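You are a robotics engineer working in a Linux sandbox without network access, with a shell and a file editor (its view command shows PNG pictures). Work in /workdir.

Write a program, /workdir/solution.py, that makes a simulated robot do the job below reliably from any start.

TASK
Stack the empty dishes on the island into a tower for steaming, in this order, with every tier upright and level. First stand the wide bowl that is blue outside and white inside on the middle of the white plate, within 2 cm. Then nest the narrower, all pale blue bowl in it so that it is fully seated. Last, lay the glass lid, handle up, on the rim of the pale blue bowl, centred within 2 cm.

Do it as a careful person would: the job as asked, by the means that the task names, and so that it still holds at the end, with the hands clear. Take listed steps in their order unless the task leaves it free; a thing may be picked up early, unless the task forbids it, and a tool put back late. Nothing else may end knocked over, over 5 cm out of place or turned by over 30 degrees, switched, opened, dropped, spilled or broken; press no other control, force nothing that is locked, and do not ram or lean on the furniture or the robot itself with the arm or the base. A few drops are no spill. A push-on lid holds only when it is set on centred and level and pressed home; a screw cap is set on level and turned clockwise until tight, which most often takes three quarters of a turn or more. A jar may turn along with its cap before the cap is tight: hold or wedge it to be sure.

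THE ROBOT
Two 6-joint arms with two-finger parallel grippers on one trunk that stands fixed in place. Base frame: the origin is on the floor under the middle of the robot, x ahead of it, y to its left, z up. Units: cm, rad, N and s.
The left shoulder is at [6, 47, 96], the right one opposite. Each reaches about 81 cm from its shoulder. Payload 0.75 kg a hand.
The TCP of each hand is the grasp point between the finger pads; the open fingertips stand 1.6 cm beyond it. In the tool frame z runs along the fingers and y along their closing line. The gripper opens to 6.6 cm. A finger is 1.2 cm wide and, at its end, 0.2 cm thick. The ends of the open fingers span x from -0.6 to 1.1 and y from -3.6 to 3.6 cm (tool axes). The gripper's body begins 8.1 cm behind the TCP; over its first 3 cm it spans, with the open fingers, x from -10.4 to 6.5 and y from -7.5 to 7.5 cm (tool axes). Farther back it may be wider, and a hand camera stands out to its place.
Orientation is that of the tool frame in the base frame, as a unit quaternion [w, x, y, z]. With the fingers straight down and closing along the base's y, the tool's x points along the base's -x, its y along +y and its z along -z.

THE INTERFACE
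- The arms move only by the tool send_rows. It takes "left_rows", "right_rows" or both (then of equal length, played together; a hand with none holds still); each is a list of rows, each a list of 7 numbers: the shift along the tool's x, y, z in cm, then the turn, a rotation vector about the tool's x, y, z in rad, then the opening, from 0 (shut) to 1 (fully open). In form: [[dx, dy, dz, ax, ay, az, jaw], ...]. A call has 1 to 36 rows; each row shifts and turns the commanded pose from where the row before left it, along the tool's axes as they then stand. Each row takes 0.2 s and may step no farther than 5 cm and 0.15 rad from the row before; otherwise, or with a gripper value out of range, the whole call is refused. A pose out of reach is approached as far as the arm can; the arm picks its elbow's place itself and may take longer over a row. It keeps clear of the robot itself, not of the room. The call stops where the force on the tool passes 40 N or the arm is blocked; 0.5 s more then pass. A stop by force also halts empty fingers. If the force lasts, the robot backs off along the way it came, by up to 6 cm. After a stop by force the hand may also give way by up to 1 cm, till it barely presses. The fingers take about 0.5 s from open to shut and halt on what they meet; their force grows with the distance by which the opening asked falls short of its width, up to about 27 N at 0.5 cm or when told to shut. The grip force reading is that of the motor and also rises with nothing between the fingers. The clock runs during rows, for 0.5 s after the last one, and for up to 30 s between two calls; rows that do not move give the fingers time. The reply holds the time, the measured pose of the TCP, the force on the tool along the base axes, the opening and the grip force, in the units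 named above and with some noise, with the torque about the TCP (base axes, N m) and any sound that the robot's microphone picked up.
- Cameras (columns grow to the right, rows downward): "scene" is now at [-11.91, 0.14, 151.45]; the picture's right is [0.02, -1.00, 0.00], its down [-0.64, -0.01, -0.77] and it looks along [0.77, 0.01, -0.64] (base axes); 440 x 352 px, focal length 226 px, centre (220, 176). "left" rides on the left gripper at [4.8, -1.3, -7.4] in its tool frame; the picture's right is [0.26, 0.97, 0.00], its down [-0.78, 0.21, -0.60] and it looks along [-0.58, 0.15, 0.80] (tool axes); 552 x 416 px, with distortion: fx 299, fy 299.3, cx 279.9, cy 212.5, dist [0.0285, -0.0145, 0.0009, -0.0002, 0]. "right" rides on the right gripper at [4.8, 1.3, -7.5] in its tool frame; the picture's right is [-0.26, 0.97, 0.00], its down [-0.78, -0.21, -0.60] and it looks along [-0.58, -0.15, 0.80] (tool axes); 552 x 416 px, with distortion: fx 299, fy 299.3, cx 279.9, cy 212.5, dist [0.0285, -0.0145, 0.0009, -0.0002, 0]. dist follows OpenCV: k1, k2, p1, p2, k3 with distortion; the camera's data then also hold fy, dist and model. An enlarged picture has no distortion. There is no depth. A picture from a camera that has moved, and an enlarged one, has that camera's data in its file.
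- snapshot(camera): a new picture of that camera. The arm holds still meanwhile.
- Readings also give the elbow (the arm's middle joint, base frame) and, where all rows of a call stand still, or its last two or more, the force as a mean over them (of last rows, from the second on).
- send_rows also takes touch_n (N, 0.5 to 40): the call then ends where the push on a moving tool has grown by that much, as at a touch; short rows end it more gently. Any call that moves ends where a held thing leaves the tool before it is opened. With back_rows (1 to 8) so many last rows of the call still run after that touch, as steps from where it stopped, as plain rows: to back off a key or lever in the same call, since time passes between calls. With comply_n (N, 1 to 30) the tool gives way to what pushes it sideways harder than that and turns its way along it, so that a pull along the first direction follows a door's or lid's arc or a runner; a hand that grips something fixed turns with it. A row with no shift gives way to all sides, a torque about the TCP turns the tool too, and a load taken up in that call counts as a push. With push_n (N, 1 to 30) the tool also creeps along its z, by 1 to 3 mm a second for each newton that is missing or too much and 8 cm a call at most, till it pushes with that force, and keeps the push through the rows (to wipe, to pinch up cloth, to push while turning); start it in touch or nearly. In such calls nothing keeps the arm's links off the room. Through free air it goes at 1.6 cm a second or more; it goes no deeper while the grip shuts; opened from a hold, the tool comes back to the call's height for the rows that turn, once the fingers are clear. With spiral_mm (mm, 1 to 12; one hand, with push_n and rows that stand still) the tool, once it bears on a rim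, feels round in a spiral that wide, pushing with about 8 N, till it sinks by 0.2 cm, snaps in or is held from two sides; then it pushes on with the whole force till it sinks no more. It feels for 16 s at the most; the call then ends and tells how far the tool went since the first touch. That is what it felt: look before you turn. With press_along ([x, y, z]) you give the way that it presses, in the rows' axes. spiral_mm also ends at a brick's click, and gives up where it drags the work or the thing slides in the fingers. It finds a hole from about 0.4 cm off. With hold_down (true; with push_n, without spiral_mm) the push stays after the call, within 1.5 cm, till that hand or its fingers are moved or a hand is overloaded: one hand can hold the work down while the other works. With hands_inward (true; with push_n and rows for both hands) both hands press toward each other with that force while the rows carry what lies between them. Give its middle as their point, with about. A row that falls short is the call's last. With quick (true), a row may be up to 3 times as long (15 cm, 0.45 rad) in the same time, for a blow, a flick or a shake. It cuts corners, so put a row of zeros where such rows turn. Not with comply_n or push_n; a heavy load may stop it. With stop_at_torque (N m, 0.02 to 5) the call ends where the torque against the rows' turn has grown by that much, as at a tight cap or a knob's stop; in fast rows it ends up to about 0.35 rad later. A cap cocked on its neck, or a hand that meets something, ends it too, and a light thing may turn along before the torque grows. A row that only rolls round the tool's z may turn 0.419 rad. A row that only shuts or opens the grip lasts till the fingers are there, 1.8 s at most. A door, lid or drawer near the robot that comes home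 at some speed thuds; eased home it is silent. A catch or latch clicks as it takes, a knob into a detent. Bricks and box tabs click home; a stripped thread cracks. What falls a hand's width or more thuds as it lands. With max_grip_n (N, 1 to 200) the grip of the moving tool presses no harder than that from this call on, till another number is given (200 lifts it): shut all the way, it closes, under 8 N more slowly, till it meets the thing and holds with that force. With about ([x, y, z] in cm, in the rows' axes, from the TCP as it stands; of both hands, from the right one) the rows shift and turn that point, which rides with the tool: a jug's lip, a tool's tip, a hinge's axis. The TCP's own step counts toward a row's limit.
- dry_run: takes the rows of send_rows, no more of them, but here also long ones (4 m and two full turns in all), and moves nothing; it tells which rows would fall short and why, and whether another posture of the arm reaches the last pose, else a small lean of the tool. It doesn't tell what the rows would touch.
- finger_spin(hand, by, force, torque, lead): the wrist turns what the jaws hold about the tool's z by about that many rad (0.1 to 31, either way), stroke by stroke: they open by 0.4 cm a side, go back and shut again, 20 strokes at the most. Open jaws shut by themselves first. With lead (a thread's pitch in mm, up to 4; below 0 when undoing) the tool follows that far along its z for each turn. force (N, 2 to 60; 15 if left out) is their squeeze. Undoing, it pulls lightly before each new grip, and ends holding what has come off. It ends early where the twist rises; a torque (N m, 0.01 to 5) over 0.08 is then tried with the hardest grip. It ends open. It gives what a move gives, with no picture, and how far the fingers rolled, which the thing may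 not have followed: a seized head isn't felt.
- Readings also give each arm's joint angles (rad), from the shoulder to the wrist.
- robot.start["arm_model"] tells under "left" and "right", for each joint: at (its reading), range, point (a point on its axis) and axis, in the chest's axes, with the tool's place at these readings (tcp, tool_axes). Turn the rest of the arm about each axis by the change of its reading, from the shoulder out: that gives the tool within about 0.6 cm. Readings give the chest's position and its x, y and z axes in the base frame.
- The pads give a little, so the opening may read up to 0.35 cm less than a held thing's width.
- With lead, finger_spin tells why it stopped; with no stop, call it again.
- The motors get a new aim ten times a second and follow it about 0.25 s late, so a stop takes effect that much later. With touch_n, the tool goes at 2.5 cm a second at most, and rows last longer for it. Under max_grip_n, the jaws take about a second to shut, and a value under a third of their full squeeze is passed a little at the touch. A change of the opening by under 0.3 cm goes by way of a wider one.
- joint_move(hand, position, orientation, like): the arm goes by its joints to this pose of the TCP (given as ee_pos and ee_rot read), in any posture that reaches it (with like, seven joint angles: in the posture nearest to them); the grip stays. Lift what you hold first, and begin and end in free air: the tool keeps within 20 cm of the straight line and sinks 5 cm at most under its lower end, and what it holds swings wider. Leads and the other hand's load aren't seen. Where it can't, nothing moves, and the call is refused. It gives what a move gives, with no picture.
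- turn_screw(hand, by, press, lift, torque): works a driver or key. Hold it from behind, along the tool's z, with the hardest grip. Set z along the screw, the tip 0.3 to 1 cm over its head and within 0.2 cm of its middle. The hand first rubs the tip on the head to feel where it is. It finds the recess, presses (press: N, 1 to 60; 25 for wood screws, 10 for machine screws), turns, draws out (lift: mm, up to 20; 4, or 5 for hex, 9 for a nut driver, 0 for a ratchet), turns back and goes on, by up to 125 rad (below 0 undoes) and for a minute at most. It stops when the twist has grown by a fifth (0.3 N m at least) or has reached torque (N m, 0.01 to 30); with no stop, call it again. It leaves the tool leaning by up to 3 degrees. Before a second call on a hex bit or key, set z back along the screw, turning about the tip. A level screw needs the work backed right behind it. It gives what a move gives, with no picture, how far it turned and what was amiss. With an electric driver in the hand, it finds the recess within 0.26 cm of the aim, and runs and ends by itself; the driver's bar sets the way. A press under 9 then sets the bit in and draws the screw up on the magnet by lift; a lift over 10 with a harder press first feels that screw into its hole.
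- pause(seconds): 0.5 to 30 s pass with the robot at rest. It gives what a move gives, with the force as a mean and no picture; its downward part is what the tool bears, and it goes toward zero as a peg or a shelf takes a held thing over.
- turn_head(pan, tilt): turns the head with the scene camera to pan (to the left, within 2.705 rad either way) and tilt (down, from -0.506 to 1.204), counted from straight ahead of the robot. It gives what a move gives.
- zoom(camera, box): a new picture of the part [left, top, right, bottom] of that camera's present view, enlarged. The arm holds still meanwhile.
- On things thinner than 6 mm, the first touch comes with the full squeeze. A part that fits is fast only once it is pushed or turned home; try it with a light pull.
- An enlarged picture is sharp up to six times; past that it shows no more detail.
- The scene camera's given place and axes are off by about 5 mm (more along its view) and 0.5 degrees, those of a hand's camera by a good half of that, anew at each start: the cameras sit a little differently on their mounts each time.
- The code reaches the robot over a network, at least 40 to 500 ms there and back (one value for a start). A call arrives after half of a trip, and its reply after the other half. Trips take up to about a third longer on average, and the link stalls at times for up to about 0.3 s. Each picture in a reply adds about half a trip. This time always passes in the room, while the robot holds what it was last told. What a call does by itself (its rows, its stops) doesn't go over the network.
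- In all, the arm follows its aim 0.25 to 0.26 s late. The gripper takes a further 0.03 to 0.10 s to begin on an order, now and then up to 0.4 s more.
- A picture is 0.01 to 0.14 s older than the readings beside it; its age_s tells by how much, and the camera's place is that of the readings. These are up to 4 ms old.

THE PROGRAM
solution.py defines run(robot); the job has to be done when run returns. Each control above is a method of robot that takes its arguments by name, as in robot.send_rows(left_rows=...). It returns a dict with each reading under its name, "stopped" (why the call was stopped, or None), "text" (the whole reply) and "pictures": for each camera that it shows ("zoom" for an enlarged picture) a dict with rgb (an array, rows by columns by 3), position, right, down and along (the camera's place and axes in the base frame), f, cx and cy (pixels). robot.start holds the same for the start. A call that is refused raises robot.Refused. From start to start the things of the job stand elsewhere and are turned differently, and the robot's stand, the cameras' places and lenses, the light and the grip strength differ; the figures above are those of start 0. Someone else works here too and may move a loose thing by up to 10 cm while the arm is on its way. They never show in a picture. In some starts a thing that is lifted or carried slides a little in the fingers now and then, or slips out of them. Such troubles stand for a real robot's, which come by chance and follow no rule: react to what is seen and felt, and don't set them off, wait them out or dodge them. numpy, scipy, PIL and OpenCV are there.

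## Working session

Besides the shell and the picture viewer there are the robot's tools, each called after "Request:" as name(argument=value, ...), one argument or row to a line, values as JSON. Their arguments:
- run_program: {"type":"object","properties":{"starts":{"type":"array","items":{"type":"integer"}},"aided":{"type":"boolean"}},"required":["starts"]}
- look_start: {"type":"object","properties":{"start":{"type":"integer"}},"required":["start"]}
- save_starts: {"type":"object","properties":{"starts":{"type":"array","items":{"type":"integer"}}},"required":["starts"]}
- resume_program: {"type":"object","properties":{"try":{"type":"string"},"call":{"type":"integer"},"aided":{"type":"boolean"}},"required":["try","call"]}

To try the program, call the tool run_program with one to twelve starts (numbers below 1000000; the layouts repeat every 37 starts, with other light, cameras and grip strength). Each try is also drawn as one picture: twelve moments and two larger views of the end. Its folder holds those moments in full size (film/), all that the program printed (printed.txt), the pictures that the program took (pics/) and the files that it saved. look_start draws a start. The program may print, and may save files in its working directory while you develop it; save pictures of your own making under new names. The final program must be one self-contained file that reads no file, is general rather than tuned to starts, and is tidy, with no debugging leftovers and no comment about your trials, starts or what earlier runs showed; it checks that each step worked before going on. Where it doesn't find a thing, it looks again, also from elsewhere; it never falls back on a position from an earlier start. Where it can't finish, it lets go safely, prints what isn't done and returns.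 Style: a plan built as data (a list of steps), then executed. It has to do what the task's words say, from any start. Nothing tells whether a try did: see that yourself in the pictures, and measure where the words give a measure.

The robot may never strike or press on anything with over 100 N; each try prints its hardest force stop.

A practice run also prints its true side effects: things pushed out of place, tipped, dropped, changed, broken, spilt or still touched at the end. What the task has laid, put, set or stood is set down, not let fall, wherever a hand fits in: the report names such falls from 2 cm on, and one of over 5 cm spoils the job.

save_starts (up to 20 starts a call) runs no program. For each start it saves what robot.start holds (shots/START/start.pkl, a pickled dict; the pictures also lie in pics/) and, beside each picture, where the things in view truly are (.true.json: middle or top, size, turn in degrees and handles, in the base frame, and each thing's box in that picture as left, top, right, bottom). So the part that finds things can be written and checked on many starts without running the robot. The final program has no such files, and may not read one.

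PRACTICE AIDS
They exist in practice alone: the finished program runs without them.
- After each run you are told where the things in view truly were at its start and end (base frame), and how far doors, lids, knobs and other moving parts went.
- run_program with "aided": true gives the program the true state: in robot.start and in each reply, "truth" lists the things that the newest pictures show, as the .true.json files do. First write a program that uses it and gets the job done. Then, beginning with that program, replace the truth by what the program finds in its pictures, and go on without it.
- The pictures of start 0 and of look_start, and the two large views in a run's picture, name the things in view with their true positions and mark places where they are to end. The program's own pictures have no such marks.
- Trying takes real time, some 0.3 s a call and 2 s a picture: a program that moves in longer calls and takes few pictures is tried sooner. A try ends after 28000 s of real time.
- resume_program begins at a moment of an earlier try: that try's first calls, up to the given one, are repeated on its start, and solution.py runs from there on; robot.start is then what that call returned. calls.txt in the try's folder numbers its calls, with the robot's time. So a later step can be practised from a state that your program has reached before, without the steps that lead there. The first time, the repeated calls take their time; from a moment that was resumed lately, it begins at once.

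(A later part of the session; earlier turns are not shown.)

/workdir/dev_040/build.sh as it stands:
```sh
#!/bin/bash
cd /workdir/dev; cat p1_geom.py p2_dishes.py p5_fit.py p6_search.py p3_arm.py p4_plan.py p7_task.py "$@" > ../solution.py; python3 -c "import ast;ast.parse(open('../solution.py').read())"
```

```bash
cd /workdir; cat dev/xspy.py dev/q.py dev/brief.py dev/ed.py dev/show.py
```

```text
import pickle, sys, traceback
np.set_printoptions(precision=2, suppress=True, linewidth=200)
TRUE = {PLATE:'side plate', WIDE:'cereal bowl', PALE:'pale blue serving bowl', LID:'saucepan lid'}
K4 = {d:n[:4] for d,n in TRUE.items()}
class Spy:
    tr=None; rel=None; t0=0
    def __init__(s, robot):
        s.robot=robot; s.start=robot.start; s.Refused=robot.Refused; s.T={}; s.log=[]; s.last=robot.start; s.n=0; s.tag=''; s.out=open('log.txt','w'); s.stops=0; s.note(robot.start)
    def note(s, r):
        for t in r.get('truth') or []:
            if 'centre' in t: s.T[t['name']] = t
        if 'left_ee_pos' in r: s.last = r
        t=getattr(s,'tr',None)
        if t and 'left_ee_pos' in r and s.T and t.arm.opening==0 and s.tag[:4] not in('take','let_','alig'):
            old=t.arm.reading; t.arm.reading=r; rel=t.arm.pose.inverse().points(s.mid(t.dish)[None])[0]; w=t.arm.width; t.arm.reading=old
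            if s.rel is not None and np.linalg.norm(rel-s.rel)>0.7 and s.tag[:5]!='press': s.say('  SLID',s.tag,(rel-s.rel).round(1),'h %.1f'%(s.foot(t.dish)[2]-91.4),'t',s.tilt(t.dish),'w',w,'since %.1fs'%(r['t']-s.t0))
            s.rel=rel
        else: s.rel=None; s.t0=s.last['t']
        if r.get('stopped'): s.say('  STOP', s.tag, r['stopped'][:30] if 'force' in r['stopped'] else r['stopped'])
        elif 'left_ee_pos' in r and s.n:
            extra=[l for l in r['text'].split('\n') if not l.startswith(('t:','left_','right_','chest','head pan','left joints allow','right joints allow','stops so far','truth'))]
            if extra: s.say('TEXT', extra)
        for cam, pic in r.get('pictures', {}).items():
            pic=dict(pic); pic['rgb']=cv2.imencode('.png', pic['rgb'])[1]
            s.log.append(dict(tag=s.tag, cam=cam, n=s.n, pic=pic, T=dict(s.T), r={k:v for k,v in s.last.items() if k not in ('pictures','text','truth','arm_model')}))
        return r
    def say(s, *a): print(s.n, '%.0fs'%s.last['t'], *a, file=s.out, flush=True)
    def __getattr__(s, name):
        def call(**kw):
            s.n += 1
            return s.note(getattr(s.robot, name)(**kw))
        return call
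    def mid(s, d): return np.array(s.T[TRUE[d]]['centre'], float) if TRUE[d] in s.T else np.full(3,np.nan)
    def foot(s, d): return s.mid(d) - d.height/2*UP
    def tilt(s, d): return s.T.get(TRUE[d],{}).get('tilt')
    def tell(s): return ' '.join(f"{K4[d]}{s.foot(d)}t{s.tilt(d)}" for d in DISHES)
SPY=None
def wrap(cls, name, after, before=None):
    f=getattr(cls,name)
    def g(self,*a,**k):
        if before: before(self,*a)
        r=f(self,*a,**k); after(self,r,*a); return r
    setattr(cls,name,g)
def _fit(k,r,view,d,guess,spread,*a):
    SPY.log[-1].setdefault('fits',[]).append((K4[d],r.pose.p,r.pose.R,r.support,r.count,view.eye,view.axes))
    SPY.fits.append('%s%.2f/%d'%(K4[d][0].upper() if d is not LID else 'L',r.support,r.count))
wrap(Kitchen,'fit',_fit)
def fits():
    o=' '.join(SPY.fits); SPY.fits=[]; return o
def stepinfo(name):
    def before(t,*a): SPY.tag=name+'_'+K4[t.dish]; SPY.tr=t
    def after(t,r,*a):
        b=SPY; d=t.dish; ex=''
        if name=='align': ex='%s cost %.1f lean %.0f bend %.2f>%.2f/L%.0f>%.0f bias %s'%(t.arm.side,t.carry.cost,np.degrees(np.arcsin(t.grip.R[1,2])),-t.arm.joints(t.carry.start@t.grip)[2],-t.arm.joints(t.carry.end@t.grip)[2],t.arm.lever(t.carry.start@t.grip,t.carry.start.p),t.arm.lever(t.carry.end@t.grip,t.carry.end.p),np.degrees(t.arm.bias).round(1))
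        elif name=='take': ex='w %.2f moved %s t%s'%(t.arm.width,b.foot(d)-b.at,b.tilt(d))
        else: ex='w %.2f true-seat %s t%s est %s t%.0f'%(t.arm.width,b.foot(d)-(b.foot(t.base)+t.base.seat*UP if t.base else t.seat),b.tilt(d),t.where[d].above(d.height/2)-d.height/2*UP-t.seat,np.degrees(t.where[d].tilt))
        if name=='align': b.at=b.foot(d)
        if name=='draw_in': ex+=' drawn %.1f'%gap(b.foot(d),b.at)
        if name in('lift','try_hold'): ex+=' slid %.1f'%(t.grip.above(1.0)[2]-t.carry.grip.above(1.0)[2])
        if name=='lift': ex+=' sag %.0f'%np.degrees(np.arccos(np.clip(t.grip.R[2]@t.carry.grip.R[2],-1,1)))
        b.say(' ',name.ljust(8),K4[d],ex,'|',fits())
    wrap(Transfer,name,after,before)
for n in ('align','take','draw_in','try_hold','lift','bring','press','set_down','put_back','let_go'): stepinfo(n)
wrap(Kitchen,'take_stock',lambda k,r: SPY.say('STOCK',' '.join('%s%s t%.0f/%s'%(K4[d],(p.p-SPY.foot(d) if SPY.T else p.p).round(1),np.degrees(p.tilt),SPY.tilt(d)) for d,p in k.where.items()),'|',fits()),lambda k: setattr(SPY,'tag','stock'))
wrap(Kitchen,'plan_aside',lambda k,r,*a: SPY.say('ASIDE',r[0] and r[0].end.p,r[1]))
def _mv(a,r,goal,*x):
    if SPY.res is not None: SPY.res.append(round(float(np.linalg.norm(a.pose.p-goal.p)),2))
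wrap(Arm,'move',_mv)
def _rc(a,r,*x):
    if len(SPY.res)>2 and SPY.res[-1]>0.35: SPY.say('  REACH',SPY.tag,SPY.res,'F',a.reading[a.side+'_ft_force'])
    SPY.res=None
wrap(Arm,'reach',_rc,lambda *a: setattr(SPY,'res',[]))
Spy.res=None
_run=run
def print(*a,file=None,**k):
    import builtins
    if file: builtins.print(*a,file=file,**k)
    else: SPY.say('>>',*a,'|',fits(),SPY.tell() if 'Done' not in a[0] else '')
def run(robot):
    global SPY
    SPY=Spy(robot); SPY.fits=[]
    try: _run(SPY); SPY.say('END',SPY.tell())
    except Exception: SPY.say('CRASH',traceback.format_exc()); raise
    finally: pickle.dump(SPY.log, open('log.pkl','wb'))
import sys,glob,re,collections,math
for d in sorted(sum([glob.glob('/workdir/runs/'+g) for g in sys.argv[1:]],[])):
    try: L=open(d+'/log.txt').read().split('\n')
    except Exception: continue
    out=[]; stops=collections.Counter(); n=0; slides=0; end=''; last=''
    for l in L:
        w=l.split()
        if len(w)<3: continue
        k=w[2]
        if k=='STOP': stops[w[3]]+=1
        elif k=='align': last='%s %s %s lean%s b%s'%(w[0],w[3],w[4][0],w[8],w[10]); n+=1
        elif k=='SLID':
            if ' w 0.0 ' in l:
                if not out or 'OUT' not in out[-1]: out.append(w[0]+' OUT '+' '.join(w[3:]))
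            else: slides+=1
        elif k=='END':
            P=[[float(x) for x in m.split()] for m in re.findall(r'\[(.*?)\]',l)]
            end='%s calls'%w[0]
            if P[0][0]==P[0][0]: end+=' off %s z %s t%s'%([round(math.dist(P[i][:2],P[i-1][:2]),1) for i in (1,2,3)],[p[2] for p in P[1:]],','.join(re.findall(r'\]t(\S+)',l)))
        elif k=='set_down':
            m=re.search(r'true-seat \[(.*?)\] t(\S*)',l); v=[float(x) for x in m[1].split()]
            if m[2]!='None' and int(m[2])<55 and (int(m[2])>4 or v[2]>0.6): out.append('%s set %s t%s'%(last,v,m[2]))
        elif k=='>>' and w[3] in('laying','found'): out.append(l[:60])
        elif k=='>>' and w[3]!='Done:':
            t=l[l.index('>>')+3:]; t,rest=t.split('|',1)
            if 'has been moved' in t and re.match(r' \w0\.[0-3]',rest): out.append(w[0]+' moved:'+t[:4])
            else: out.append('%s %s|%s'%(w[0],t,re.sub(' +',' ',rest)[:200]))
        elif k in('CRASH','TEXT'): out.append(l[:250])
    print('==',d.split('/')[-1],end,'grips',n,'slides',slides,dict(stops) or '')
    for o in out: print('   ',o)
import sys,glob,re,collections
for d in sorted(sum([glob.glob('/workdir/runs/'+g) for g in sys.argv[1:]],[])):
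    try: L=open(d+'/log.txt').read().split('\n')
    except Exception: continue
    print('==',d.split('/')[-1]); stops=collections.Counter(); cur=''
    for l in L:
        w=l.split()
        if len(w)<3: continue
        k=w[2]
        if k=='STOP': stops[w[3]]+=1
        elif k=='align': cur='%s %s %s lean%s b%s'%(w[0],w[3],w[4][0],w[8],w[10])
        elif k=='take': cur+=' |w%s mv%s'%(w[5],re.search(r'moved (\[.*?\] t\S*)',l)[1].replace('  ',' '))
        elif k=='draw_in' and float(re.search(r'drawn (\S+)',l)[1])>1.2: cur+=' |drawn%s'%re.search(r'drawn (\S+)',l)[1]
        elif k=='try_hold': cur+=' |slid%s'%re.search(r'slid (\S+)',l)[1]
        elif k=='END':
            P=[[float(x) for x in m.split()] for m in re.findall(r'\[(.*?)\]',l)]; import math
            if P[0][0]==P[0][0]: print('  END',w[0],w[1],'off',[round(math.dist(P[i][:2],P[i-1][:2]),1) for i in (1,2,3)],'z',[p[2] for p in P[1:]],re.findall(r'\]t(\S+)',l))
        elif k=='lift': cur+=' |w%s sag%s'%(w[5],re.search(r'sag (\S+)',l)[1])
        elif k in('set_down','let_go'):
            cur+=' |%s %s'%(k[0],re.search(r'true-seat (\[.*?\] t\S*)',l)[1].replace('  ',' '))
            if k=='let_go': print(' ',cur); cur=''
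        elif k=='>>' and w[3]!='Done:': print(' ',w[0],l[l.index('>>'):][:330])
        elif k=='STOCK':
            n=len(l.split('|')[1].split())
            if n>4 and int(w[0])>20: print('  stock',w[0],l.split('|')[1][:160])
        elif k in('CRASH','TEXT','SLID'): print(' ',l[:250])
    if stops: print('  stops',dict(stops))
def sub(f,*pairs):
    s=open(f).read()
    for a,b in pairs:
        assert s.count(a)==1,(f,a,s.count(a))
        s=s.replace(a,b)
    open(f,'w').write(s)
from vlib import *
d=glob.glob('../runs/'+sys.argv[1])[0]; lo,hi=int(sys.argv[2]),int(sys.argv[3]); cols=int(sys.argv[4]); w=int(sys.argv[5]) if len(sys.argv)>5 else 400
ims=[];labs=[]
for e in load(d):
    if lo<=e['n']<=hi:
        im=None; lab=''; best={}
        for f in e.get('fits',[]):
            if f[0] not in best or f[3]>best[f[0]][3]: best[f[0]]=f
        for k,p,R,sup,cnt,eye,axes in best.values():
            v=View(e['pic'],Pose(eye,axes.T)); im=draw(v,KEY[k],Pose(p,R),im,scale=1); T=e['T'].get(TRUE[KEY[k]],{})
            lab+=' %s %.2f t%.0f/%s'%(k,sup,np.degrees(Pose(p,R).tilt),T.get('tilt'))
            if T: print(e['n'],k,'%.2f'%sup,'est-true',Pose(p,R).above(KEY[k].height/2)-T['centre'],'tilt %.0f/%s'%(np.degrees(Pose(p,R).tilt),T.get('tilt')))
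        ims.append(e['pic']['rgb'] if im is None else im); labs.append(f"{e['n']} {e['tag']}{lab}")
sheet(ims,cols,size=(w,int(w*.78)),labels=labs)
```

```bash
cd /workdir; dev/build.sh; awk 'length>120{print FILENAME": "FNR": "length}' dev/p[124567]_*.py dev/p3_arm.py; wc -l solution.py; python3 -m pyflakes solution.py 2>&1 | head; python3 --version; nproc; dev/build.sh xspy.py
```

```text
dev/p2_dishes.py: 95: 126
dev/p4_plan.py: 33: 124
dev/p4_plan.py: 48: 124
dev/p4_plan.py: 99: 121
dev/p4_plan.py: 101: 124
dev/p4_plan.py: 107: 126
dev/p5_fit.py: 78: 128
dev/p5_fit.py: 84: 124
dev/p5_fit.py: 117: 130
dev/p6_search.py: 25: 121
dev/p6_search.py: 41: 125
dev/p7_task.py: 144: 122
dev/p7_task.py: 272: 129
dev/p7_task.py: 274: 121
dev/p7_task.py: 275: 134
dev/p7_task.py: 339: 123
dev/p3_arm.py: 12: 121
dev/p3_arm.py: 133: 125
dev/p3_arm.py: 137: 126
dev/p3_arm.py: 192: 122
1333 solution.py
python3.13: No module named pyflakes
Python 3.13.15
2
```

Request:
run_program(
  starts=[300,301,302,303,304,305,306,308,309,310,312,313],
  aided=true,
)

```text
start 300: the program ran to its end; ended at 207 s after 171 calls; force stops 0; side effects: none; picture: runs/043_start300/film.png
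truly, at the start (base frame, cm): cereal bowl middle [32.0, -19.0, 94.8], turned -172.0 degrees; side plate middle [43.5, 5.0, 92.4], turned -90.0 degrees; pale blue serving bowl middle [36.5, 25.0, 95.6], turned -90.0 degrees; spare bowl top [32.0, -19.0, 92.2], turned -172.0 degrees; saucepan lid middle [52.5, -15.0, 94.3], turned -90.0 degrees; vent key middle [33.1, -45.2, 92.0], slid to -0.0 (shut 0.0, open 0.2)
truly, at the end (base frame, cm): cereal bowl middle [44.0, 4.8, 95.4], turned -170.0 degrees; side plate middle [43.5, 5.0, 92.4], turned -90.0 degrees; pale blue serving bowl middle [44.0, 4.8, 97.0], turned -82.0 degrees; spare bowl top [44.0, 4.8, 92.8], turned -170.0 degrees; saucepan lid middle [43.6, 4.9, 104.1], turned -89.0 degrees; vent key middle [33.1, -45.2, 92.0], slid to -0.0 (shut 0.0, open 0.2); near burner grate middle [46.8, -72.1, 94.1], turned -90.0 degrees; skillet middle [43.3, -72.4, 100.5], turned 100.0 degrees; wooden spoon middle [65.4, 62.0, 92.2], turned -5.0 degrees; serving spoon middle [65.5, 55.0, 92.5], turned -10.0 degrees
truly, parts that move: vent key slides from 0 (shut) to 2 (open) mm: -0 at the start, -0 to -0 on the way, -0 at the end; island spoon drawer slides from 0 (shut) to 360 (open) mm: 0 at the start, 0 to 0 on the way, 0 at the end; downdraft vent slides from 0 (shut) to 200 (open) mm: -0 at the start, -0 to -0 on the way, -0 at the end; island utensil drawer slides from 0 (shut) to 360 (open) mm: 0 at the start, 0 to 0 on the way, 0 at the end

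start 301: the program ran to its end; ended at 175 s after 140 calls; force stops 0; side effects: none; picture: runs/043_start301/film.png
truly, at the start (base frame, cm): cereal bowl middle [34.1, -19.2, 94.8], turned -90.0 degrees; side plate middle [43.9, 10.0, 92.4], turned -90.0 degrees; pale blue serving bowl middle [36.9, 30.0, 95.6], turned -90.0 degrees; spare bowl top [34.1, -19.2, 92.2], turned -90.0 degrees; saucepan lid middle [58.9, -17.0, 94.3], turned 88.0 degrees; vent key middle [33.1, -40.2, 92.0], slid to -0.0 (shut 0.0, open 0.2); near burner grate middle [46.8, -67.1, 94.1], turned -90.0 degrees; skillet middle [43.3, -67.4, 100.5], turned 100.0 degrees
truly, at the end (base frame, cm): cereal bowl middle [43.9, 10.1, 95.4], turned -82.0 degrees; side plate middle [43.9, 10.0, 92.4], turned -90.0 degrees; pale blue serving bowl middle [44.0, 10.0, 97.0], turned -86.0 degrees; spare bowl top [43.9, 10.1, 92.8], turned -82.0 degrees; saucepan lid middle [43.6, 10.0, 104.1], turned 88.0 degrees; vent key middle [33.1, -40.2, 92.0], slid to -0.0 (shut 0.0, open 0.2); near burner grate middle [46.8, -67.1, 94.1], turned -90.0 degrees; skillet middle [43.3, -67.4, 100.5], turned 100.0 degrees; wooden spoon middle [65.8, 67.0, 92.2], turned -5.0 degrees
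truly, parts that move: vent key slides from 0 (shut) to 2 (open) mm: -0 at the start, -0 to -0 on the way, -0 at the end; island spoon drawer slides from 0 (shut) to 360 (open) mm: 0 at the start, 0 to 0 on the way, 0 at the end; downdraft vent slides from 0 (shut) to 200 (open) mm: -0 at the start, -0 to -0 on the way, -0 at the end; island utensil drawer slides from 0 (shut) to 360 (open) mm: 0 at the start, 0 to 0 on the way, 0 at the end

start 302: the program ran to its end; ended at 153 s after 147 calls; force stops 0; side effects: none; picture: runs/043_start302/film.png
truly, at the start (base frame, cm): cereal bowl middle [35.4, -34.5, 94.8], turned -3.0 degrees; side plate middle [54.8, -6.7, 92.4], turned 89.0 degrees; pale blue serving bowl middle [43.0, 11.2, 95.6], turned -90.0 degrees; spare bowl top [35.4, -34.5, 92.2], turned -3.0 degrees; saucepan lid middle [63.9, -32.2, 94.3], turned 19.0 degrees; vent key middle [33.1, -45.2, 92.0], slid to -0.0 (shut 0.0, open 0.2)
truly, at the end (base frame, cm): cereal bowl middle [54.5, -6.7, 95.4], turned 33.0 degrees; side plate middle [54.8, -6.7, 92.4], turned 89.0 degrees; pale blue serving bowl middle [54.5, -6.5, 97.0], turned -64.0 degrees; saucepan lid middle [54.3, -6.6, 104.1], turned 41.0 degrees; near burner grate middle [46.8, -72.1, 94.1], turned -90.0 degrees; skillet middle [43.3, -72.4, 100.5], turned 100.0 degrees
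truly, parts that move: vent key slides from 0 (shut) to 2 (open) mm: -0 at the start, -0 to -0 on the way, -0 at the end; island spoon drawer slides from 0 (shut) to 360 (open) mm: 0 at the start, 0 to 0 on the way, 0 at the end; downdraft vent slides from 0 (shut) to 200 (open) mm: -0 at the start, -0 to -0 on the way, -0 at the end; island utensil drawer slides from 0 (shut) to 360 (open) mm: 0 at the start, 0 to 0 on the way, 0 at the end; near left burner knob turns from 0 (shut) to 250 (open) degrees: 0 at the start, 0 to 0 on the way, 0 at the end

start 303: the program ran to its end; ended at 197 s after 146 calls; force stops 0; side effects: none; picture: runs/043_start303/film.png
truly, at the start (base frame, cm): cereal bowl middle [32.2, -19.4, 94.8], turned -81.0 degrees; side plate middle [43.2, 5.0, 92.4], turned -90.0 degrees; pale blue serving bowl middle [36.2, 25.0, 95.6], turned -90.0 degrees; spare bowl top [32.2, -19.4, 92.2], turned -81.0 degrees; saucepan lid middle [60.8, -18.1, 94.3], turned 107.0 degrees; vent key middle [33.1, -45.2, 92.0], slid to -0.0 (shut 0.0, open 0.2)
truly, at the end (base frame, cm): cereal bowl middle [43.6, 5.2, 95.4], turned -92.0 degrees; side plate middle [43.2, 5.0, 92.4], turned -90.0 degrees; pale blue serving bowl middle [43.7, 5.2, 97.0], turned -102.0 degrees; spare bowl top [43.6, 5.2, 92.8], turned -92.0 degrees; saucepan lid middle [43.6, 5.1, 104.1], turned 97.0 degrees; near burner grate middle [46.8, -72.1, 94.1], turned -90.0 degrees; skillet middle [43.3, -72.4, 100.5], turned 100.0 degrees; wooden spoon middle [65.2, 62.0, 92.2], turned -5.0 degrees; serving spoon middle [65.2, 55.0, 92.5], turned -10.0 degrees
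truly, parts that move: vent key slides from 0 (shut) to 2 (open) mm: -0 at the start, -0 to -0 on the way, -0 at the end; island spoon drawer slides from 0 (shut) to 360 (open) mm: 0 at the start, 0 to 0 on the way, 0 at the end; downdraft vent slides from 0 (shut) to 200 (open) mm: -0 at the start, -0 to -0 on the way, -0 at the end; island utensil drawer slides from 0 (shut) to 360 (open) mm: 0 at the start, 0 to 0 on the way, 0 at the end

start 304: the program ran to its end; ended at 258 s after 189 calls; force stops 0; side effects: none; picture: runs/043_start304/film.png
truly, at the start (base frame, cm): cereal bowl middle [35.4, -13.0, 94.8], turned 141.0 degrees; side plate middle [59.9, 15.2, 92.4], turned 49.0 degrees; pale blue serving bowl middle [43.0, 37.9, 95.6], turned -90.0 degrees; spare bowl top [35.4, -13.0, 92.2], turned 141.0 degrees; saucepan lid middle [60.0, -11.2, 94.3], turned -2.0 degrees; skillet middle [43.3, -52.4, 100.5], turned 100.0 degrees; near burner grate middle [46.8, -52.1, 94.1], turned -90.0 degrees; vent key middle [33.1, -25.2, 92.0], slid to -0.0 (shut 0.0, open 0.2)
truly, at the end (base frame, cm): cereal bowl middle [60.6, 15.1, 95.4], turned 144.0 degrees; side plate middle [59.9, 15.2, 92.4], turned 49.0 degrees; pale blue serving bowl middle [60.6, 15.1, 97.0], turned -80.0 degrees; spare bowl top [60.6, 15.1, 92.8], turned 144.0 degrees; saucepan lid middle [60.5, 15.0, 104.1], turned 58.0 degrees; skillet middle [43.3, -52.4, 100.5], turned 100.0 degrees; near burner grate middle [46.8, -52.1, 94.1], turned -90.0 degrees; island utensil drawer middle [45.4, 52.0, 75.5], slid to 0.0 (shut 0.0, open 36.0)
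truly, parts that move: vent key slides from 0 (shut) to 2 (open) mm: -0 at the start, -0 to -0 on the way, -0 at the end; island utensil drawer slides from 0 (shut) to 360 (open) mm: 0 at the start, 0 to 0 on the way, 0 at the end; island spoon drawer slides from 0 (shut) to 360 (open) mm: 0 at the start, 0 to 0 on the way, 0 at the end; downdraft vent slides from 0 (shut) to 200 (open) mm: -0 at the start, -0 to -0 on the way, -0 at the end

start 305: the program ran to its end; ended at 190 s after 142 calls; force stops 0; side effects: none; picture: runs/043_start305/film.png
truly, at the start (base frame, cm): cereal bowl middle [35.0, -16.5, 94.8], turned -98.0 degrees; side plate middle [51.0, 5.1, 92.4], turned -97.0 degrees; pale blue serving bowl middle [43.0, 25.1, 95.6], turned -90.0 degrees; spare bowl top [35.0, -16.5, 92.2], turned -98.0 degrees; saucepan lid middle [55.3, -17.3, 94.3], turned -180.0 degrees; vent key middle [33.1, -35.2, 92.0], slid to -0.0 (shut 0.0, open 0.2)
truly, at the end (base frame, cm): cereal bowl middle [51.0, 5.2, 95.4], turned -106.0 degrees; side plate middle [51.0, 5.1, 92.4], turned -97.0 degrees; pale blue serving bowl middle [50.9, 5.2, 97.0], turned -83.0 degrees; spare bowl top [51.0, 5.2, 92.8], turned -106.0 degrees; saucepan lid middle [50.7, 5.3, 104.1], turned 179.0 degrees; skillet middle [43.3, -62.4, 100.5], turned 100.0 degrees; near burner grate middle [46.8, -62.1, 94.1], turned -90.0 degrees
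truly, parts that move: vent key slides from 0 (shut) to 2 (open) mm: -0 at the start, -0 to -0 on the way, -0 at the end; island spoon drawer slides from 0 (shut) to 360 (open) mm: 0 at the start, 0 to 0 on the way, 0 at the end; downdraft vent slides from 0 (shut) to 200 (open) mm: -0 at the start, -0 to -0 on the way, -0 at the end; island utensil drawer slides from 0 (shut) to 360 (open) mm: 0 at the start, 0 to 0 on the way, 0 at the end

start 306: the program ran to its end; ended at 240 s after 168 calls; force stops 0; side effects: none; picture: runs/043_start306/film.png
truly, at the start (base frame, cm): cereal bowl middle [34.1, -15.2, 94.8], turned 174.0 degrees; side plate middle [53.2, 5.0, 92.4], turned -90.0 degrees; pale blue serving bowl middle [46.2, 25.0, 95.6], turned -90.0 degrees; spare bowl top [34.1, -15.2, 92.2], turned 174.0 degrees; saucepan lid middle [65.9, -22.8, 94.3], turned 110.0 degrees; vent key middle [33.1, -45.2, 92.0], slid to -0.0 (shut 0.0, open 0.2)
truly, at the end (base frame, cm): cereal bowl middle [53.5, 5.0, 95.4], turned 148.0 degrees; side plate middle [53.2, 5.0, 92.4], turned -90.0 degrees; pale blue serving bowl middle [53.6, 5.0, 97.0], turned -79.0 degrees; spare bowl top [53.5, 5.0, 92.8], turned 148.0 degrees; saucepan lid middle [53.4, 4.8, 104.1], turned 99.0 degrees; near burner grate middle [46.8, -72.1, 94.1], turned -90.0 degrees; skillet middle [43.3, -72.4, 100.5], turned 100.0 degrees
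truly, parts that move: vent key slides from 0 (shut) to 2 (open) mm: -0 at the start, -0 to -0 on the way, -0 at the end; island spoon drawer slides from 0 (shut) to 360 (open) mm: 0 at the start, 0 to 0 on the way, 0 at the end; downdraft vent slides from 0 (shut) to 200 (open) mm: -0 at the start, -0 to -0 on the way, -0 at the end; island utensil drawer slides from 0 (shut) to 360 (open) mm: 0 at the start, 0 to 0 on the way, 0 at the end

start 308: the program ran to its end; ended at 158 s after 142 calls; force stops 0; side effects: none; picture: runs/043_start308/film.png
truly, at the start (base frame, cm): cereal bowl middle [41.4, -27.9, 94.8], turned 162.0 degrees; side plate middle [50.0, -4.0, 92.4], turned -90.0 degrees; pale blue serving bowl middle [43.0, 16.0, 95.6], turned -90.0 degrees; spare bowl top [41.4, -27.9, 92.2], turned 162.0 degrees; saucepan lid middle [63.2, -32.3, 94.3], turned -7.0 degrees; vent key middle [33.1, -45.2, 92.0], slid to -0.0 (shut 0.0, open 0.2); island spoon drawer middle [45.4, -14.0, 75.5], slid to 0.0 (shut 0.0, open 36.0)
truly, at the end (base frame, cm): cereal bowl middle [50.2, -3.6, 95.4], turned 154.0 degrees; side plate middle [50.0, -4.0, 92.4], turned -90.0 degrees; pale blue serving bowl middle [50.3, -3.6, 97.0], turned -88.0 degrees; saucepan lid middle [50.5, -3.5, 104.1], turned -7.0 degrees; near burner grate middle [46.8, -72.1, 94.1], turned -90.0 degrees; skillet middle [43.3, -72.4, 100.5], turned 100.0 degrees
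truly, parts that move: vent key slides from 0 (shut) to 2 (open) mm: -0 at the start, -0 to -0 on the way, -0 at the end; island spoon drawer slides from 0 (shut) to 360 (open) mm: 0 at the start, 0 to 0 on the way, 0 at the end; downdraft vent slides from 0 (shut) to 200 (open) mm: -0 at the start, -0 to -0 on the way, -0 at the end; island utensil drawer slides from 0 (shut) to 360 (open) mm: 0 at the start, 0 to 0 on the way, 0 at the end; near left burner knob turns from 0 (shut) to 250 (open) degrees: 0 at the start, 0 to 0 on the way, 0 at the end

start 309: the program ran to its end; ended at 356 s after 260 calls; force stops 0; side effects: none; picture: runs/043_start309/film.png
truly, at the start (base frame, cm): cereal bowl middle [44.0, -10.6, 94.8], turned -90.0 degrees; side plate middle [55.0, 7.4, 92.4], turned -90.0 degrees; pale blue serving bowl middle [48.0, 27.4, 95.6], turned -90.0 degrees; spare bowl top [44.0, -10.6, 92.2], turned -90.0 degrees; saucepan lid middle [67.7, -25.4, 94.3], turned -23.0 degrees; vent key middle [38.1, -40.2, 92.0], slid to -0.0 (shut 0.0, open 0.2)
truly, at the end (base frame, cm): cereal bowl middle [55.7, 7.0, 95.4], turned -50.0 degrees; side plate middle [55.0, 7.4, 92.4], turned -90.0 degrees; pale blue serving bowl middle [55.8, 6.9, 97.0], turned -92.0 degrees; spare bowl top [55.7, 7.0, 92.8], turned -50.0 degrees; saucepan lid middle [55.6, 6.8, 104.1], turned 27.0 degrees; skillet middle [48.3, -67.4, 100.5], turned 100.0 degrees; near burner grate middle [51.8, -67.1, 94.1], turned -90.0 degrees
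truly, parts that move: vent key slides from 0 (shut) to 2 (open) mm: -0 at the start, -0 to -0 on the way, -0 at the end; island spoon drawer slides from 0 (shut) to 360 (open) mm: 0 at the start, 0 to 0 on the way, 0 at the end; downdraft vent slides from 0 (shut) to 200 (open) mm: -0 at the start, -0 to -0 on the way, -0 at the end; island utensil drawer slides from 0 (shut) to 360 (open) mm: 0 at the start, 0 to 0 on the way, 0 at the end

start 310: the program ran to its end; ended at 139 s after 141 calls; force stops 0; side effects: none; picture: runs/043_start310/film.png
truly, at the start (base frame, cm): cereal bowl middle [36.3, -2.2, 94.8], turned -58.0 degrees; side plate middle [50.0, 20.4, 92.4], turned -90.0 degrees; pale blue serving bowl middle [43.0, 40.4, 95.6], turned -90.0 degrees; spare bowl top [36.3, -2.2, 92.2], turned -58.0 degrees; saucepan lid middle [57.6, -0.6, 94.3], turned -88.0 degrees; skillet middle [43.3, -42.4, 100.5], turned 100.0 degrees; near burner grate middle [46.8, -42.1, 94.1], turned -90.0 degrees
truly, at the end (base frame, cm): cereal bowl middle [50.5, 20.3, 95.4], turned -59.0 degrees; side plate middle [50.0, 20.4, 92.4], turned -90.0 degrees; pale blue serving bowl middle [50.6, 20.4, 97.0], turned -92.0 degrees; spare bowl top [50.5, 20.3, 92.8], turned -59.0 degrees; saucepan lid middle [50.4, 20.4, 104.1], turned -127.0 degrees; skillet middle [43.3, -42.4, 100.5], turned 100.0 degrees; near burner grate middle [46.8, -42.1, 94.1], turned -90.0 degrees
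truly, parts that move: vent key slides from 0 (shut) to 2 (open) mm: -0 at the start, -0 to -0 on the way, -0 at the end; island spoon drawer slides from 0 (shut) to 360 (open) mm: 0 at the start, 0 to 0 on the way, 0 at the end; downdraft vent slides from 0 (shut) to 200 (open) mm: -0 at the start, -0 to -0 on the way, -0 at the end; island utensil drawer slides from 0 (shut) to 360 (open) mm: 0 at the start, 0 to 0 on the way, 0 at the end

start 312: the program ran to its end; ended at 237 s after 201 calls; force stops 0; side effects: none; picture: runs/043_start312/film.png
truly, at the start (base frame, cm): cereal bowl middle [38.4, -17.3, 94.8], turned 55.0 degrees; side plate middle [55.0, 6.7, 92.4], turned -90.0 degrees; pale blue serving bowl middle [48.0, 26.7, 95.6], turned -90.0 degrees; spare bowl top [38.4, -17.3, 92.2], turned 55.0 degrees; saucepan lid middle [64.0, -13.3, 94.3], turned -90.0 degrees; vent key middle [38.1, -30.2, 92.0], slid to -0.0 (shut 0.0, open 0.2)
truly, at the end (base frame, cm): cereal bowl middle [54.2, 6.4, 95.4], turned 51.0 degrees; side plate middle [55.0, 6.7, 92.4], turned -90.0 degrees; pale blue serving bowl middle [54.2, 6.3, 97.0], turned -75.0 degrees; spare bowl top [54.2, 6.4, 92.8], turned 51.0 degrees; saucepan lid middle [53.8, 6.2, 104.1], turned -24.0 degrees; skillet middle [48.3, -57.4, 100.5], turned 100.0 degrees; near burner grate middle [51.8, -57.1, 94.1], turned -90.0 degrees
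truly, parts that move: vent key slides from 0 (shut) to 2 (open) mm: -0 at the start, -0 to -0 on the way, -0 at the end; island spoon drawer slides from 0 (shut) to 360 (open) mm: 0 at the start, 0 to 0 on the way, 0 at the end; downdraft vent slides from 0 (shut) to 200 (open) mm: -0 at the start, -0 to -0 on the way, -0 at the end; island utensil drawer slides from 0 (shut) to 360 (open) mm: 0 at the start, 0 to 0 on the way, 0 at the end

start 313: the program ran to its end; ended at 270 s after 172 calls; force stops 0; side effects: none; picture: runs/043_start313/film.png
truly, at the start (base frame, cm): cereal bowl middle [31.2, -44.5, 94.8], turned -98.0 degrees; side plate middle [44.3, -15.0, 92.4], turned -90.0 degrees; pale blue serving bowl middle [37.3, 5.0, 95.6], turned -90.0 degrees; spare bowl top [31.2, -44.5, 92.2], turned -98.0 degrees; saucepan lid middle [65.3, -37.5, 94.3], turned 171.0 degrees; vent key middle [33.1, -65.2, 92.0], slid to -0.0 (shut 0.0, open 0.2)
truly, at the end (base frame, cm): cereal bowl middle [44.1, -14.8, 95.4], turned -89.0 degrees; side plate middle [44.3, -15.0, 92.4], turned -90.0 degrees; pale blue serving bowl middle [44.1, -14.7, 97.0], turned -69.0 degrees; saucepan lid middle [43.7, -14.6, 104.1], turned -173.0 degrees; vent key middle [33.1, -65.2, 92.0], slid to -0.0 (shut 0.0, open 0.2); napkin middle [66.1, 59.0, 91.6], its own corners [[55.3, 68.4, 91.5], [55.3, 67.7, 91.6], [56.0, 68.0, 91.7], [56.4, 68.3, 91.8]], 26% lying open; wooden spoon middle [66.3, 42.0, 92.2], turned -5.0 degrees
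truly, parts that move: vent key slides from 0 (shut) to 2 (open) mm: -0 at the start, -0 to -0 on the way, -0 at the end; island spoon drawer slides from 0 (shut) to 360 (open) mm: 0 at the start, 0 to 0 on the way, 0 at the end; downdraft vent slides from 0 (shut) to 200 (open) mm: -0 at the start, -0 to -0 on the way, -0 at the end; island utensil drawer slides from 0 (shut) to 360 (open) mm: 0 at the start, 0 to 0 on the way, 0 at the end
```

```bash
cd /workdir/dev; python3 q.py '043*'
```

```text
== 043_start300 171 calls off [0.5, 0.0, 0.4] z [92.0, 92.85, 101.2] t0,0,0,0 grips 4 slides 0 {'try_hold_sauc': 1}
    121 glass lid: it has slid in the fingers | L0.74/302 L0.74/303 L0.71/333 L0.71/333 side[43.5 5. 91.4]t0 cere[43.9 4.8 92. ]t0 pale[44. 4.7 92.85]t0 sauc[ 52. -14.7 91.4]t0
== 043_start301 140 calls off [0.1, 0.1, 0.4] z [92.0, 92.85, 101.2] t0,0,0,0 grips 3 slides 0 
== 043_start302 147 calls off [0.3, 0.2, 0.2] z [92.0, 92.85, 101.2] t0,0,0,0 grips 3 slides 1 
== 043_start303 146 calls off [0.4, 0.1, 0.1] z [92.0, 92.85, 101.2] t0,0,0,0 grips 3 slides 0 
== 043_start304 189 calls off [0.7, 0.0, 0.1] z [92.0, 92.85, 101.2] t0,0,0,0 grips 4 slides 0 
== 043_start305 142 calls off [0.1, 0.1, 0.2] z [92.0, 92.85, 101.2] t0,0,0,0 grips 3 slides 1 
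== 043_start306 168 calls off [0.3, 0.1, 0.3] z [92.0, 92.85, 101.2] t0,0,0,0 grips 4 slides 1 
    29 moved:wide
== 043_start308 142 calls off [0.4, 0.1, 0.2] z [92.0, 92.85, 101.2] t0,0,0,0 grips 3 slides 0 
== 043_start309 260 calls off [0.8, 0.1, 0.2] z [92.0, 92.85, 101.2] t0,0,0,0 grips 6 slides 1 
    30 moved:wide
== 043_start310 141 calls off [0.5, 0.1, 0.2] z [92.0, 92.85, 101.2] t0,0,0,0 grips 3 slides 0 
== 043_start312 201 calls off [0.9, 0.1, 0.4] z [92.0, 92.85, 101.2] t0,0,0,0 grips 4 slides 4 {'set_down_pale': 1}
    103 pale blue bowl: it slipped out of the fingers | P0.90/245 side[55. 6.7 91.4]t0 cere[54.2 6.4 92. ]t0 pale[54.1 6.3 92.85]t0 sauc[ 64. -13.3 91.4]t0
== 043_start313 172 calls off [0.3, 0.1, 0.4] z [92.0, 92.85, 101.2] t0,0,0,0 grips 4 slides 0 {'let_go_sauc': 1}
    24 cere r lean0 b1.73>0.94/L22>40 set [-0.1, -0.2, 0.3] t6
    120 glass lid: it slipped out of the fingers | side[ 44.3 -15. 91.4]t0 cere[ 44. -14.9 92. ]t0 pale[ 44. -14.7 92.85]t0 sauc[ 64.3 -37.6 91.4]t0
```

```bash
cd /workdir/runs; sed -n '/^10[0-9] /,$p' 043_start313/log.txt | cut -c1-260 | head -30; echo; grep -n -B6 -A4 'slipped' 043_start312/log.txt | cut -c1-260; echo; grep -B4 -A6 'has slid' 043_start300/log.txt | cut -c1-240
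```

```text
103 154s STOCK side[ 1.3 -0.3  0. ] t0/0 cere[ 1.3 -0.2  0. ] t0/0 pale[ 1.2 -0.3  0. ] t0/0 sauc[ 1.3 -0.2  0. ] t0/0 | S0.94/104 C0.92/163 P0.95/272 L0.80/288
103 154s >> Done: nest the pale bowl in the wide bowl |  
107 162s   align    sauc right cost 0.7 lean -30 bend 0.80>1.21/L46>34 bias [ 0.4 -0.2  0.4 -0.9 -2.9 -0.2] | L0.75/282 L0.80/328
119 183s   take     sauc w 3.84 moved [ 0.2 -0.3  0. ] t0 | L0.71/280 L0.68/243
119 183s   draw_in  sauc w 3.84 true-seat [ 21.5 -23.1  -9.8] t0 est [ 21.39 -22.73  -9.8 ] t0 drawn 0.4 | 
120 185s >> glass lid: it slipped out of the fingers |  side[ 44.3 -15.   91.4]t0 cere[ 44.  -14.9  92. ]t0 pale[ 44.   -14.7   92.85]t0 sauc[ 64.3 -37.6  91.4]t0
121 187s   STOP let_go_sauc stopped in row 1 (right hand): the held thing left the tool; the commanded pose is now the measured one
129 202s   let_go   sauc w 6.58 true-seat [ 20.3 -22.9  -9.8] t0 est [ 21.39 -22.73  -9.8 ] t0 | 
133 202s STOCK side[ 1.3 -0.3  0. ] t0/0 cere[ 1.3 -0.2  0. ] t0/0 pale[ 1.2 -0.3  0. ] t0/0 sauc[ 1.3 -0.3  0. ] t0/0 | S0.95/103 C0.89/166 P0.95/272 L0.81/290
137 210s   align    sauc right cost 0.6 lean -30 bend 0.87>1.21/L45>34 bias [ 0.4 -0.1  0.4 -0.9 -2.9 -0.3] | L0.78/287 L0.78/332
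147 228s   take     sauc w 3.80 moved [ 0.1 -0.1  0. ] t0 | L0.78/287 L0.74/249
147 228s   draw_in  sauc w 3.80 true-seat [ 20.4 -23.   -9.8] t0 est [ 20.39 -22.86  -9.8 ] t0 drawn 0.1 | 
150 232s   try_hold sauc w 3.80 true-seat [ 19.9 -23.1  -6.2] t0 est [ 20.44 -23.21  -6.5 ] t0 slid 0.3 | L0.71/262 L0.72/261
151 236s   lift     sauc w 3.80 true-seat [ 14.8 -23.5   3.2] t0 est [ 15.31 -23.6    2.94] t0 slid 0.3 sag 0 | 
153 241s   bring    sauc w 3.70 true-seat [-0.8  0.   3. ] t2 est [-0.42  0.04  2.7 ] t3 | L0.79/280 C0.95/112
160 252s   press    sauc w 3.70 true-seat [-0.4  0.1  0. ] t0 est [-0.08  0.    1.34] t0 | L0.73/279 L0.72/279
161 252s   set_down sauc w 3.70 true-seat [-0.4  0.1  0. ] t0 est [ 0.08  0.21 -0.  ] t1 | L0.78/273
168 266s   let_go   sauc w 6.60 true-seat [-0.4  0.1  0. ] t0 est [ 0.08  0.21 -0.  ] t1 | 
172 266s STOCK side[ 1.3 -0.3  0. ] t0/0 cere[ 1.3 -0.4  0. ] t0/0 pale[ 1.2 -0.2  0. ] t0/0 sauc[ 1.2 -0.3  0. ] t0/0 | S0.95/97 C0.97/98 P0.80/166 L0.82/338
172 266s >> Done: lay the lid on the pale bowl |  
172 266s END side[ 44.3 -15.   91.4]t0 cere[ 44.1 -14.8  92. ]t0 pale[ 44.1  -14.7   92.85]t0 sauc[ 43.7 -14.6 101.2]t0

21-86 93s   try_hold pale w 0.37 true-seat [-6.  20.1  1.3] t2 est [-6.16 20.04  1.17] t3 slid 0.0 | P0.79/270
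22-87 95s   lift     pale w 0.35 true-seat [-6.1 19.5  6. ] t4 est [-6.34 20.15  8.9 ] t0 slid 0.0 sag 4 | 
23-95 105s   bring    pale w 0.35 true-seat [-4.3  2.7  9. ] t1 est [-4.26  2.74  8.74] t0 | P0.86/283 P0.86/291 C0.95/150 P0.85/275 C0.97/146 P0.84/277 C0.96/168
24-101 113s   SLID set_down_pale [0.1 0.7 0.4] h 2.2 t 11 w 0.39 since 4.1s
25-102 114s   SLID set_down_pale [ 0.6 -1.2  0.7] h 1.4 t 0 w 0.01 since 5.4s
26-102 114s   STOP set_down_pale stopped in row 1 (left hand): the held thing left the tool; the commanded pose is now the measured one
27:103 115s >> pale blue bowl: it slipped out of the fingers | P0.90/245 side[55.   6.7 91.4]t0 cere[54.2  6.4 92. ]t0 pale[54.1   6.3  92.85]t0 sauc[ 64.  -13.3  91.4]t0
28-111 126s   let_go   pale w 6.58 true-seat [-0.1 -0.1  0. ] t0 est [-0.71  0.35  1.88] t0 | 
29-115 126s STOCK side[ 1.  -0.2  0. ] t0/0 cere[ 1.  -0.2  0. ] t0/0 pale[ 0.8 -0.2  0. ] t0/0 sauc[ 1.2 -0.3  0. ] t0/0 | S0.98/98 C0.87/153 P0.96/249 L0.86/314
30-115 126s >> Done: nest the pale bowl in the wide bowl |  
31-117 126s ASIDE [ 39.  -11.   91.4] 2.7782059729600928

107 127s   align    sauc right cost 1.3 lean -45 bend 1.40>0.80/L39>45 bias [-0.4  0.1  0.1  1.1 -0.5  1.1] | L0.86/351 L0.69/323
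117 140s   take     sauc w 3.77 moved [-0.3  0.2  0. ] t0 | L0.76/309 L0.80/263
117 140s   draw_in  sauc w 3.77 true-seat [  8.2 -19.5  -9.8] t0 est [  8.5  -19.75  -9.8 ] t0 drawn 0.4 | 
120 144s   STOP try_hold_sauc stopped in row 1 (right hand): the held thing left the tool; the commanded pose is now the measured one
121 144s >> glass lid: it has slid in the fingers | L0.74/302 L0.74/303 L0.71/333 L0.71/333 side[43.5  5.  91.4]t0 cere[43.9  4.8 92. ]t0 pale[44.    4.7  92.85]t0 sauc[ 52.  -14.7  91.4]t0
129 156s   let_go   sauc w 6.59 true-seat [  8.  -19.4  -9.8] t0 est [  8.2  -19.45 -10.  ] t0 | 
133 156s STOCK side[0.6 0.1 0. ] t0/0 cere[0.6 0.  0. ] t0/0 pale[0.4 0.1 0. ] t0/0 sauc[0.4 0.1 0. ] t0/0 | S0.96/107 C0.86/175 P0.94/279 L0.81/355
137 163s   align    sauc right cost 1.3 lean -45 bend 1.41>0.80/L39>45 bias [-0.4  0.1  0.1  0.9 -0.5  1.4] | L0.78/354 L0.76/311
148 177s   take     sauc w 3.75 moved [-0.1  0.1  0. ] t0 | L0.74/313 L0.77/265
148 177s   draw_in  sauc w 3.75 true-seat [  7.9 -19.3  -9.8] t0 est [  7.99 -19.4   -9.8 ] t0 drawn 0.1 | 
151 180s   try_hold sauc w 3.75 true-seat [  8.  -19.3  -6.3] t0 est [  8.26 -19.38  -6.58] t0 slid 0.4 | L0.70/261 L0.72/261
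```

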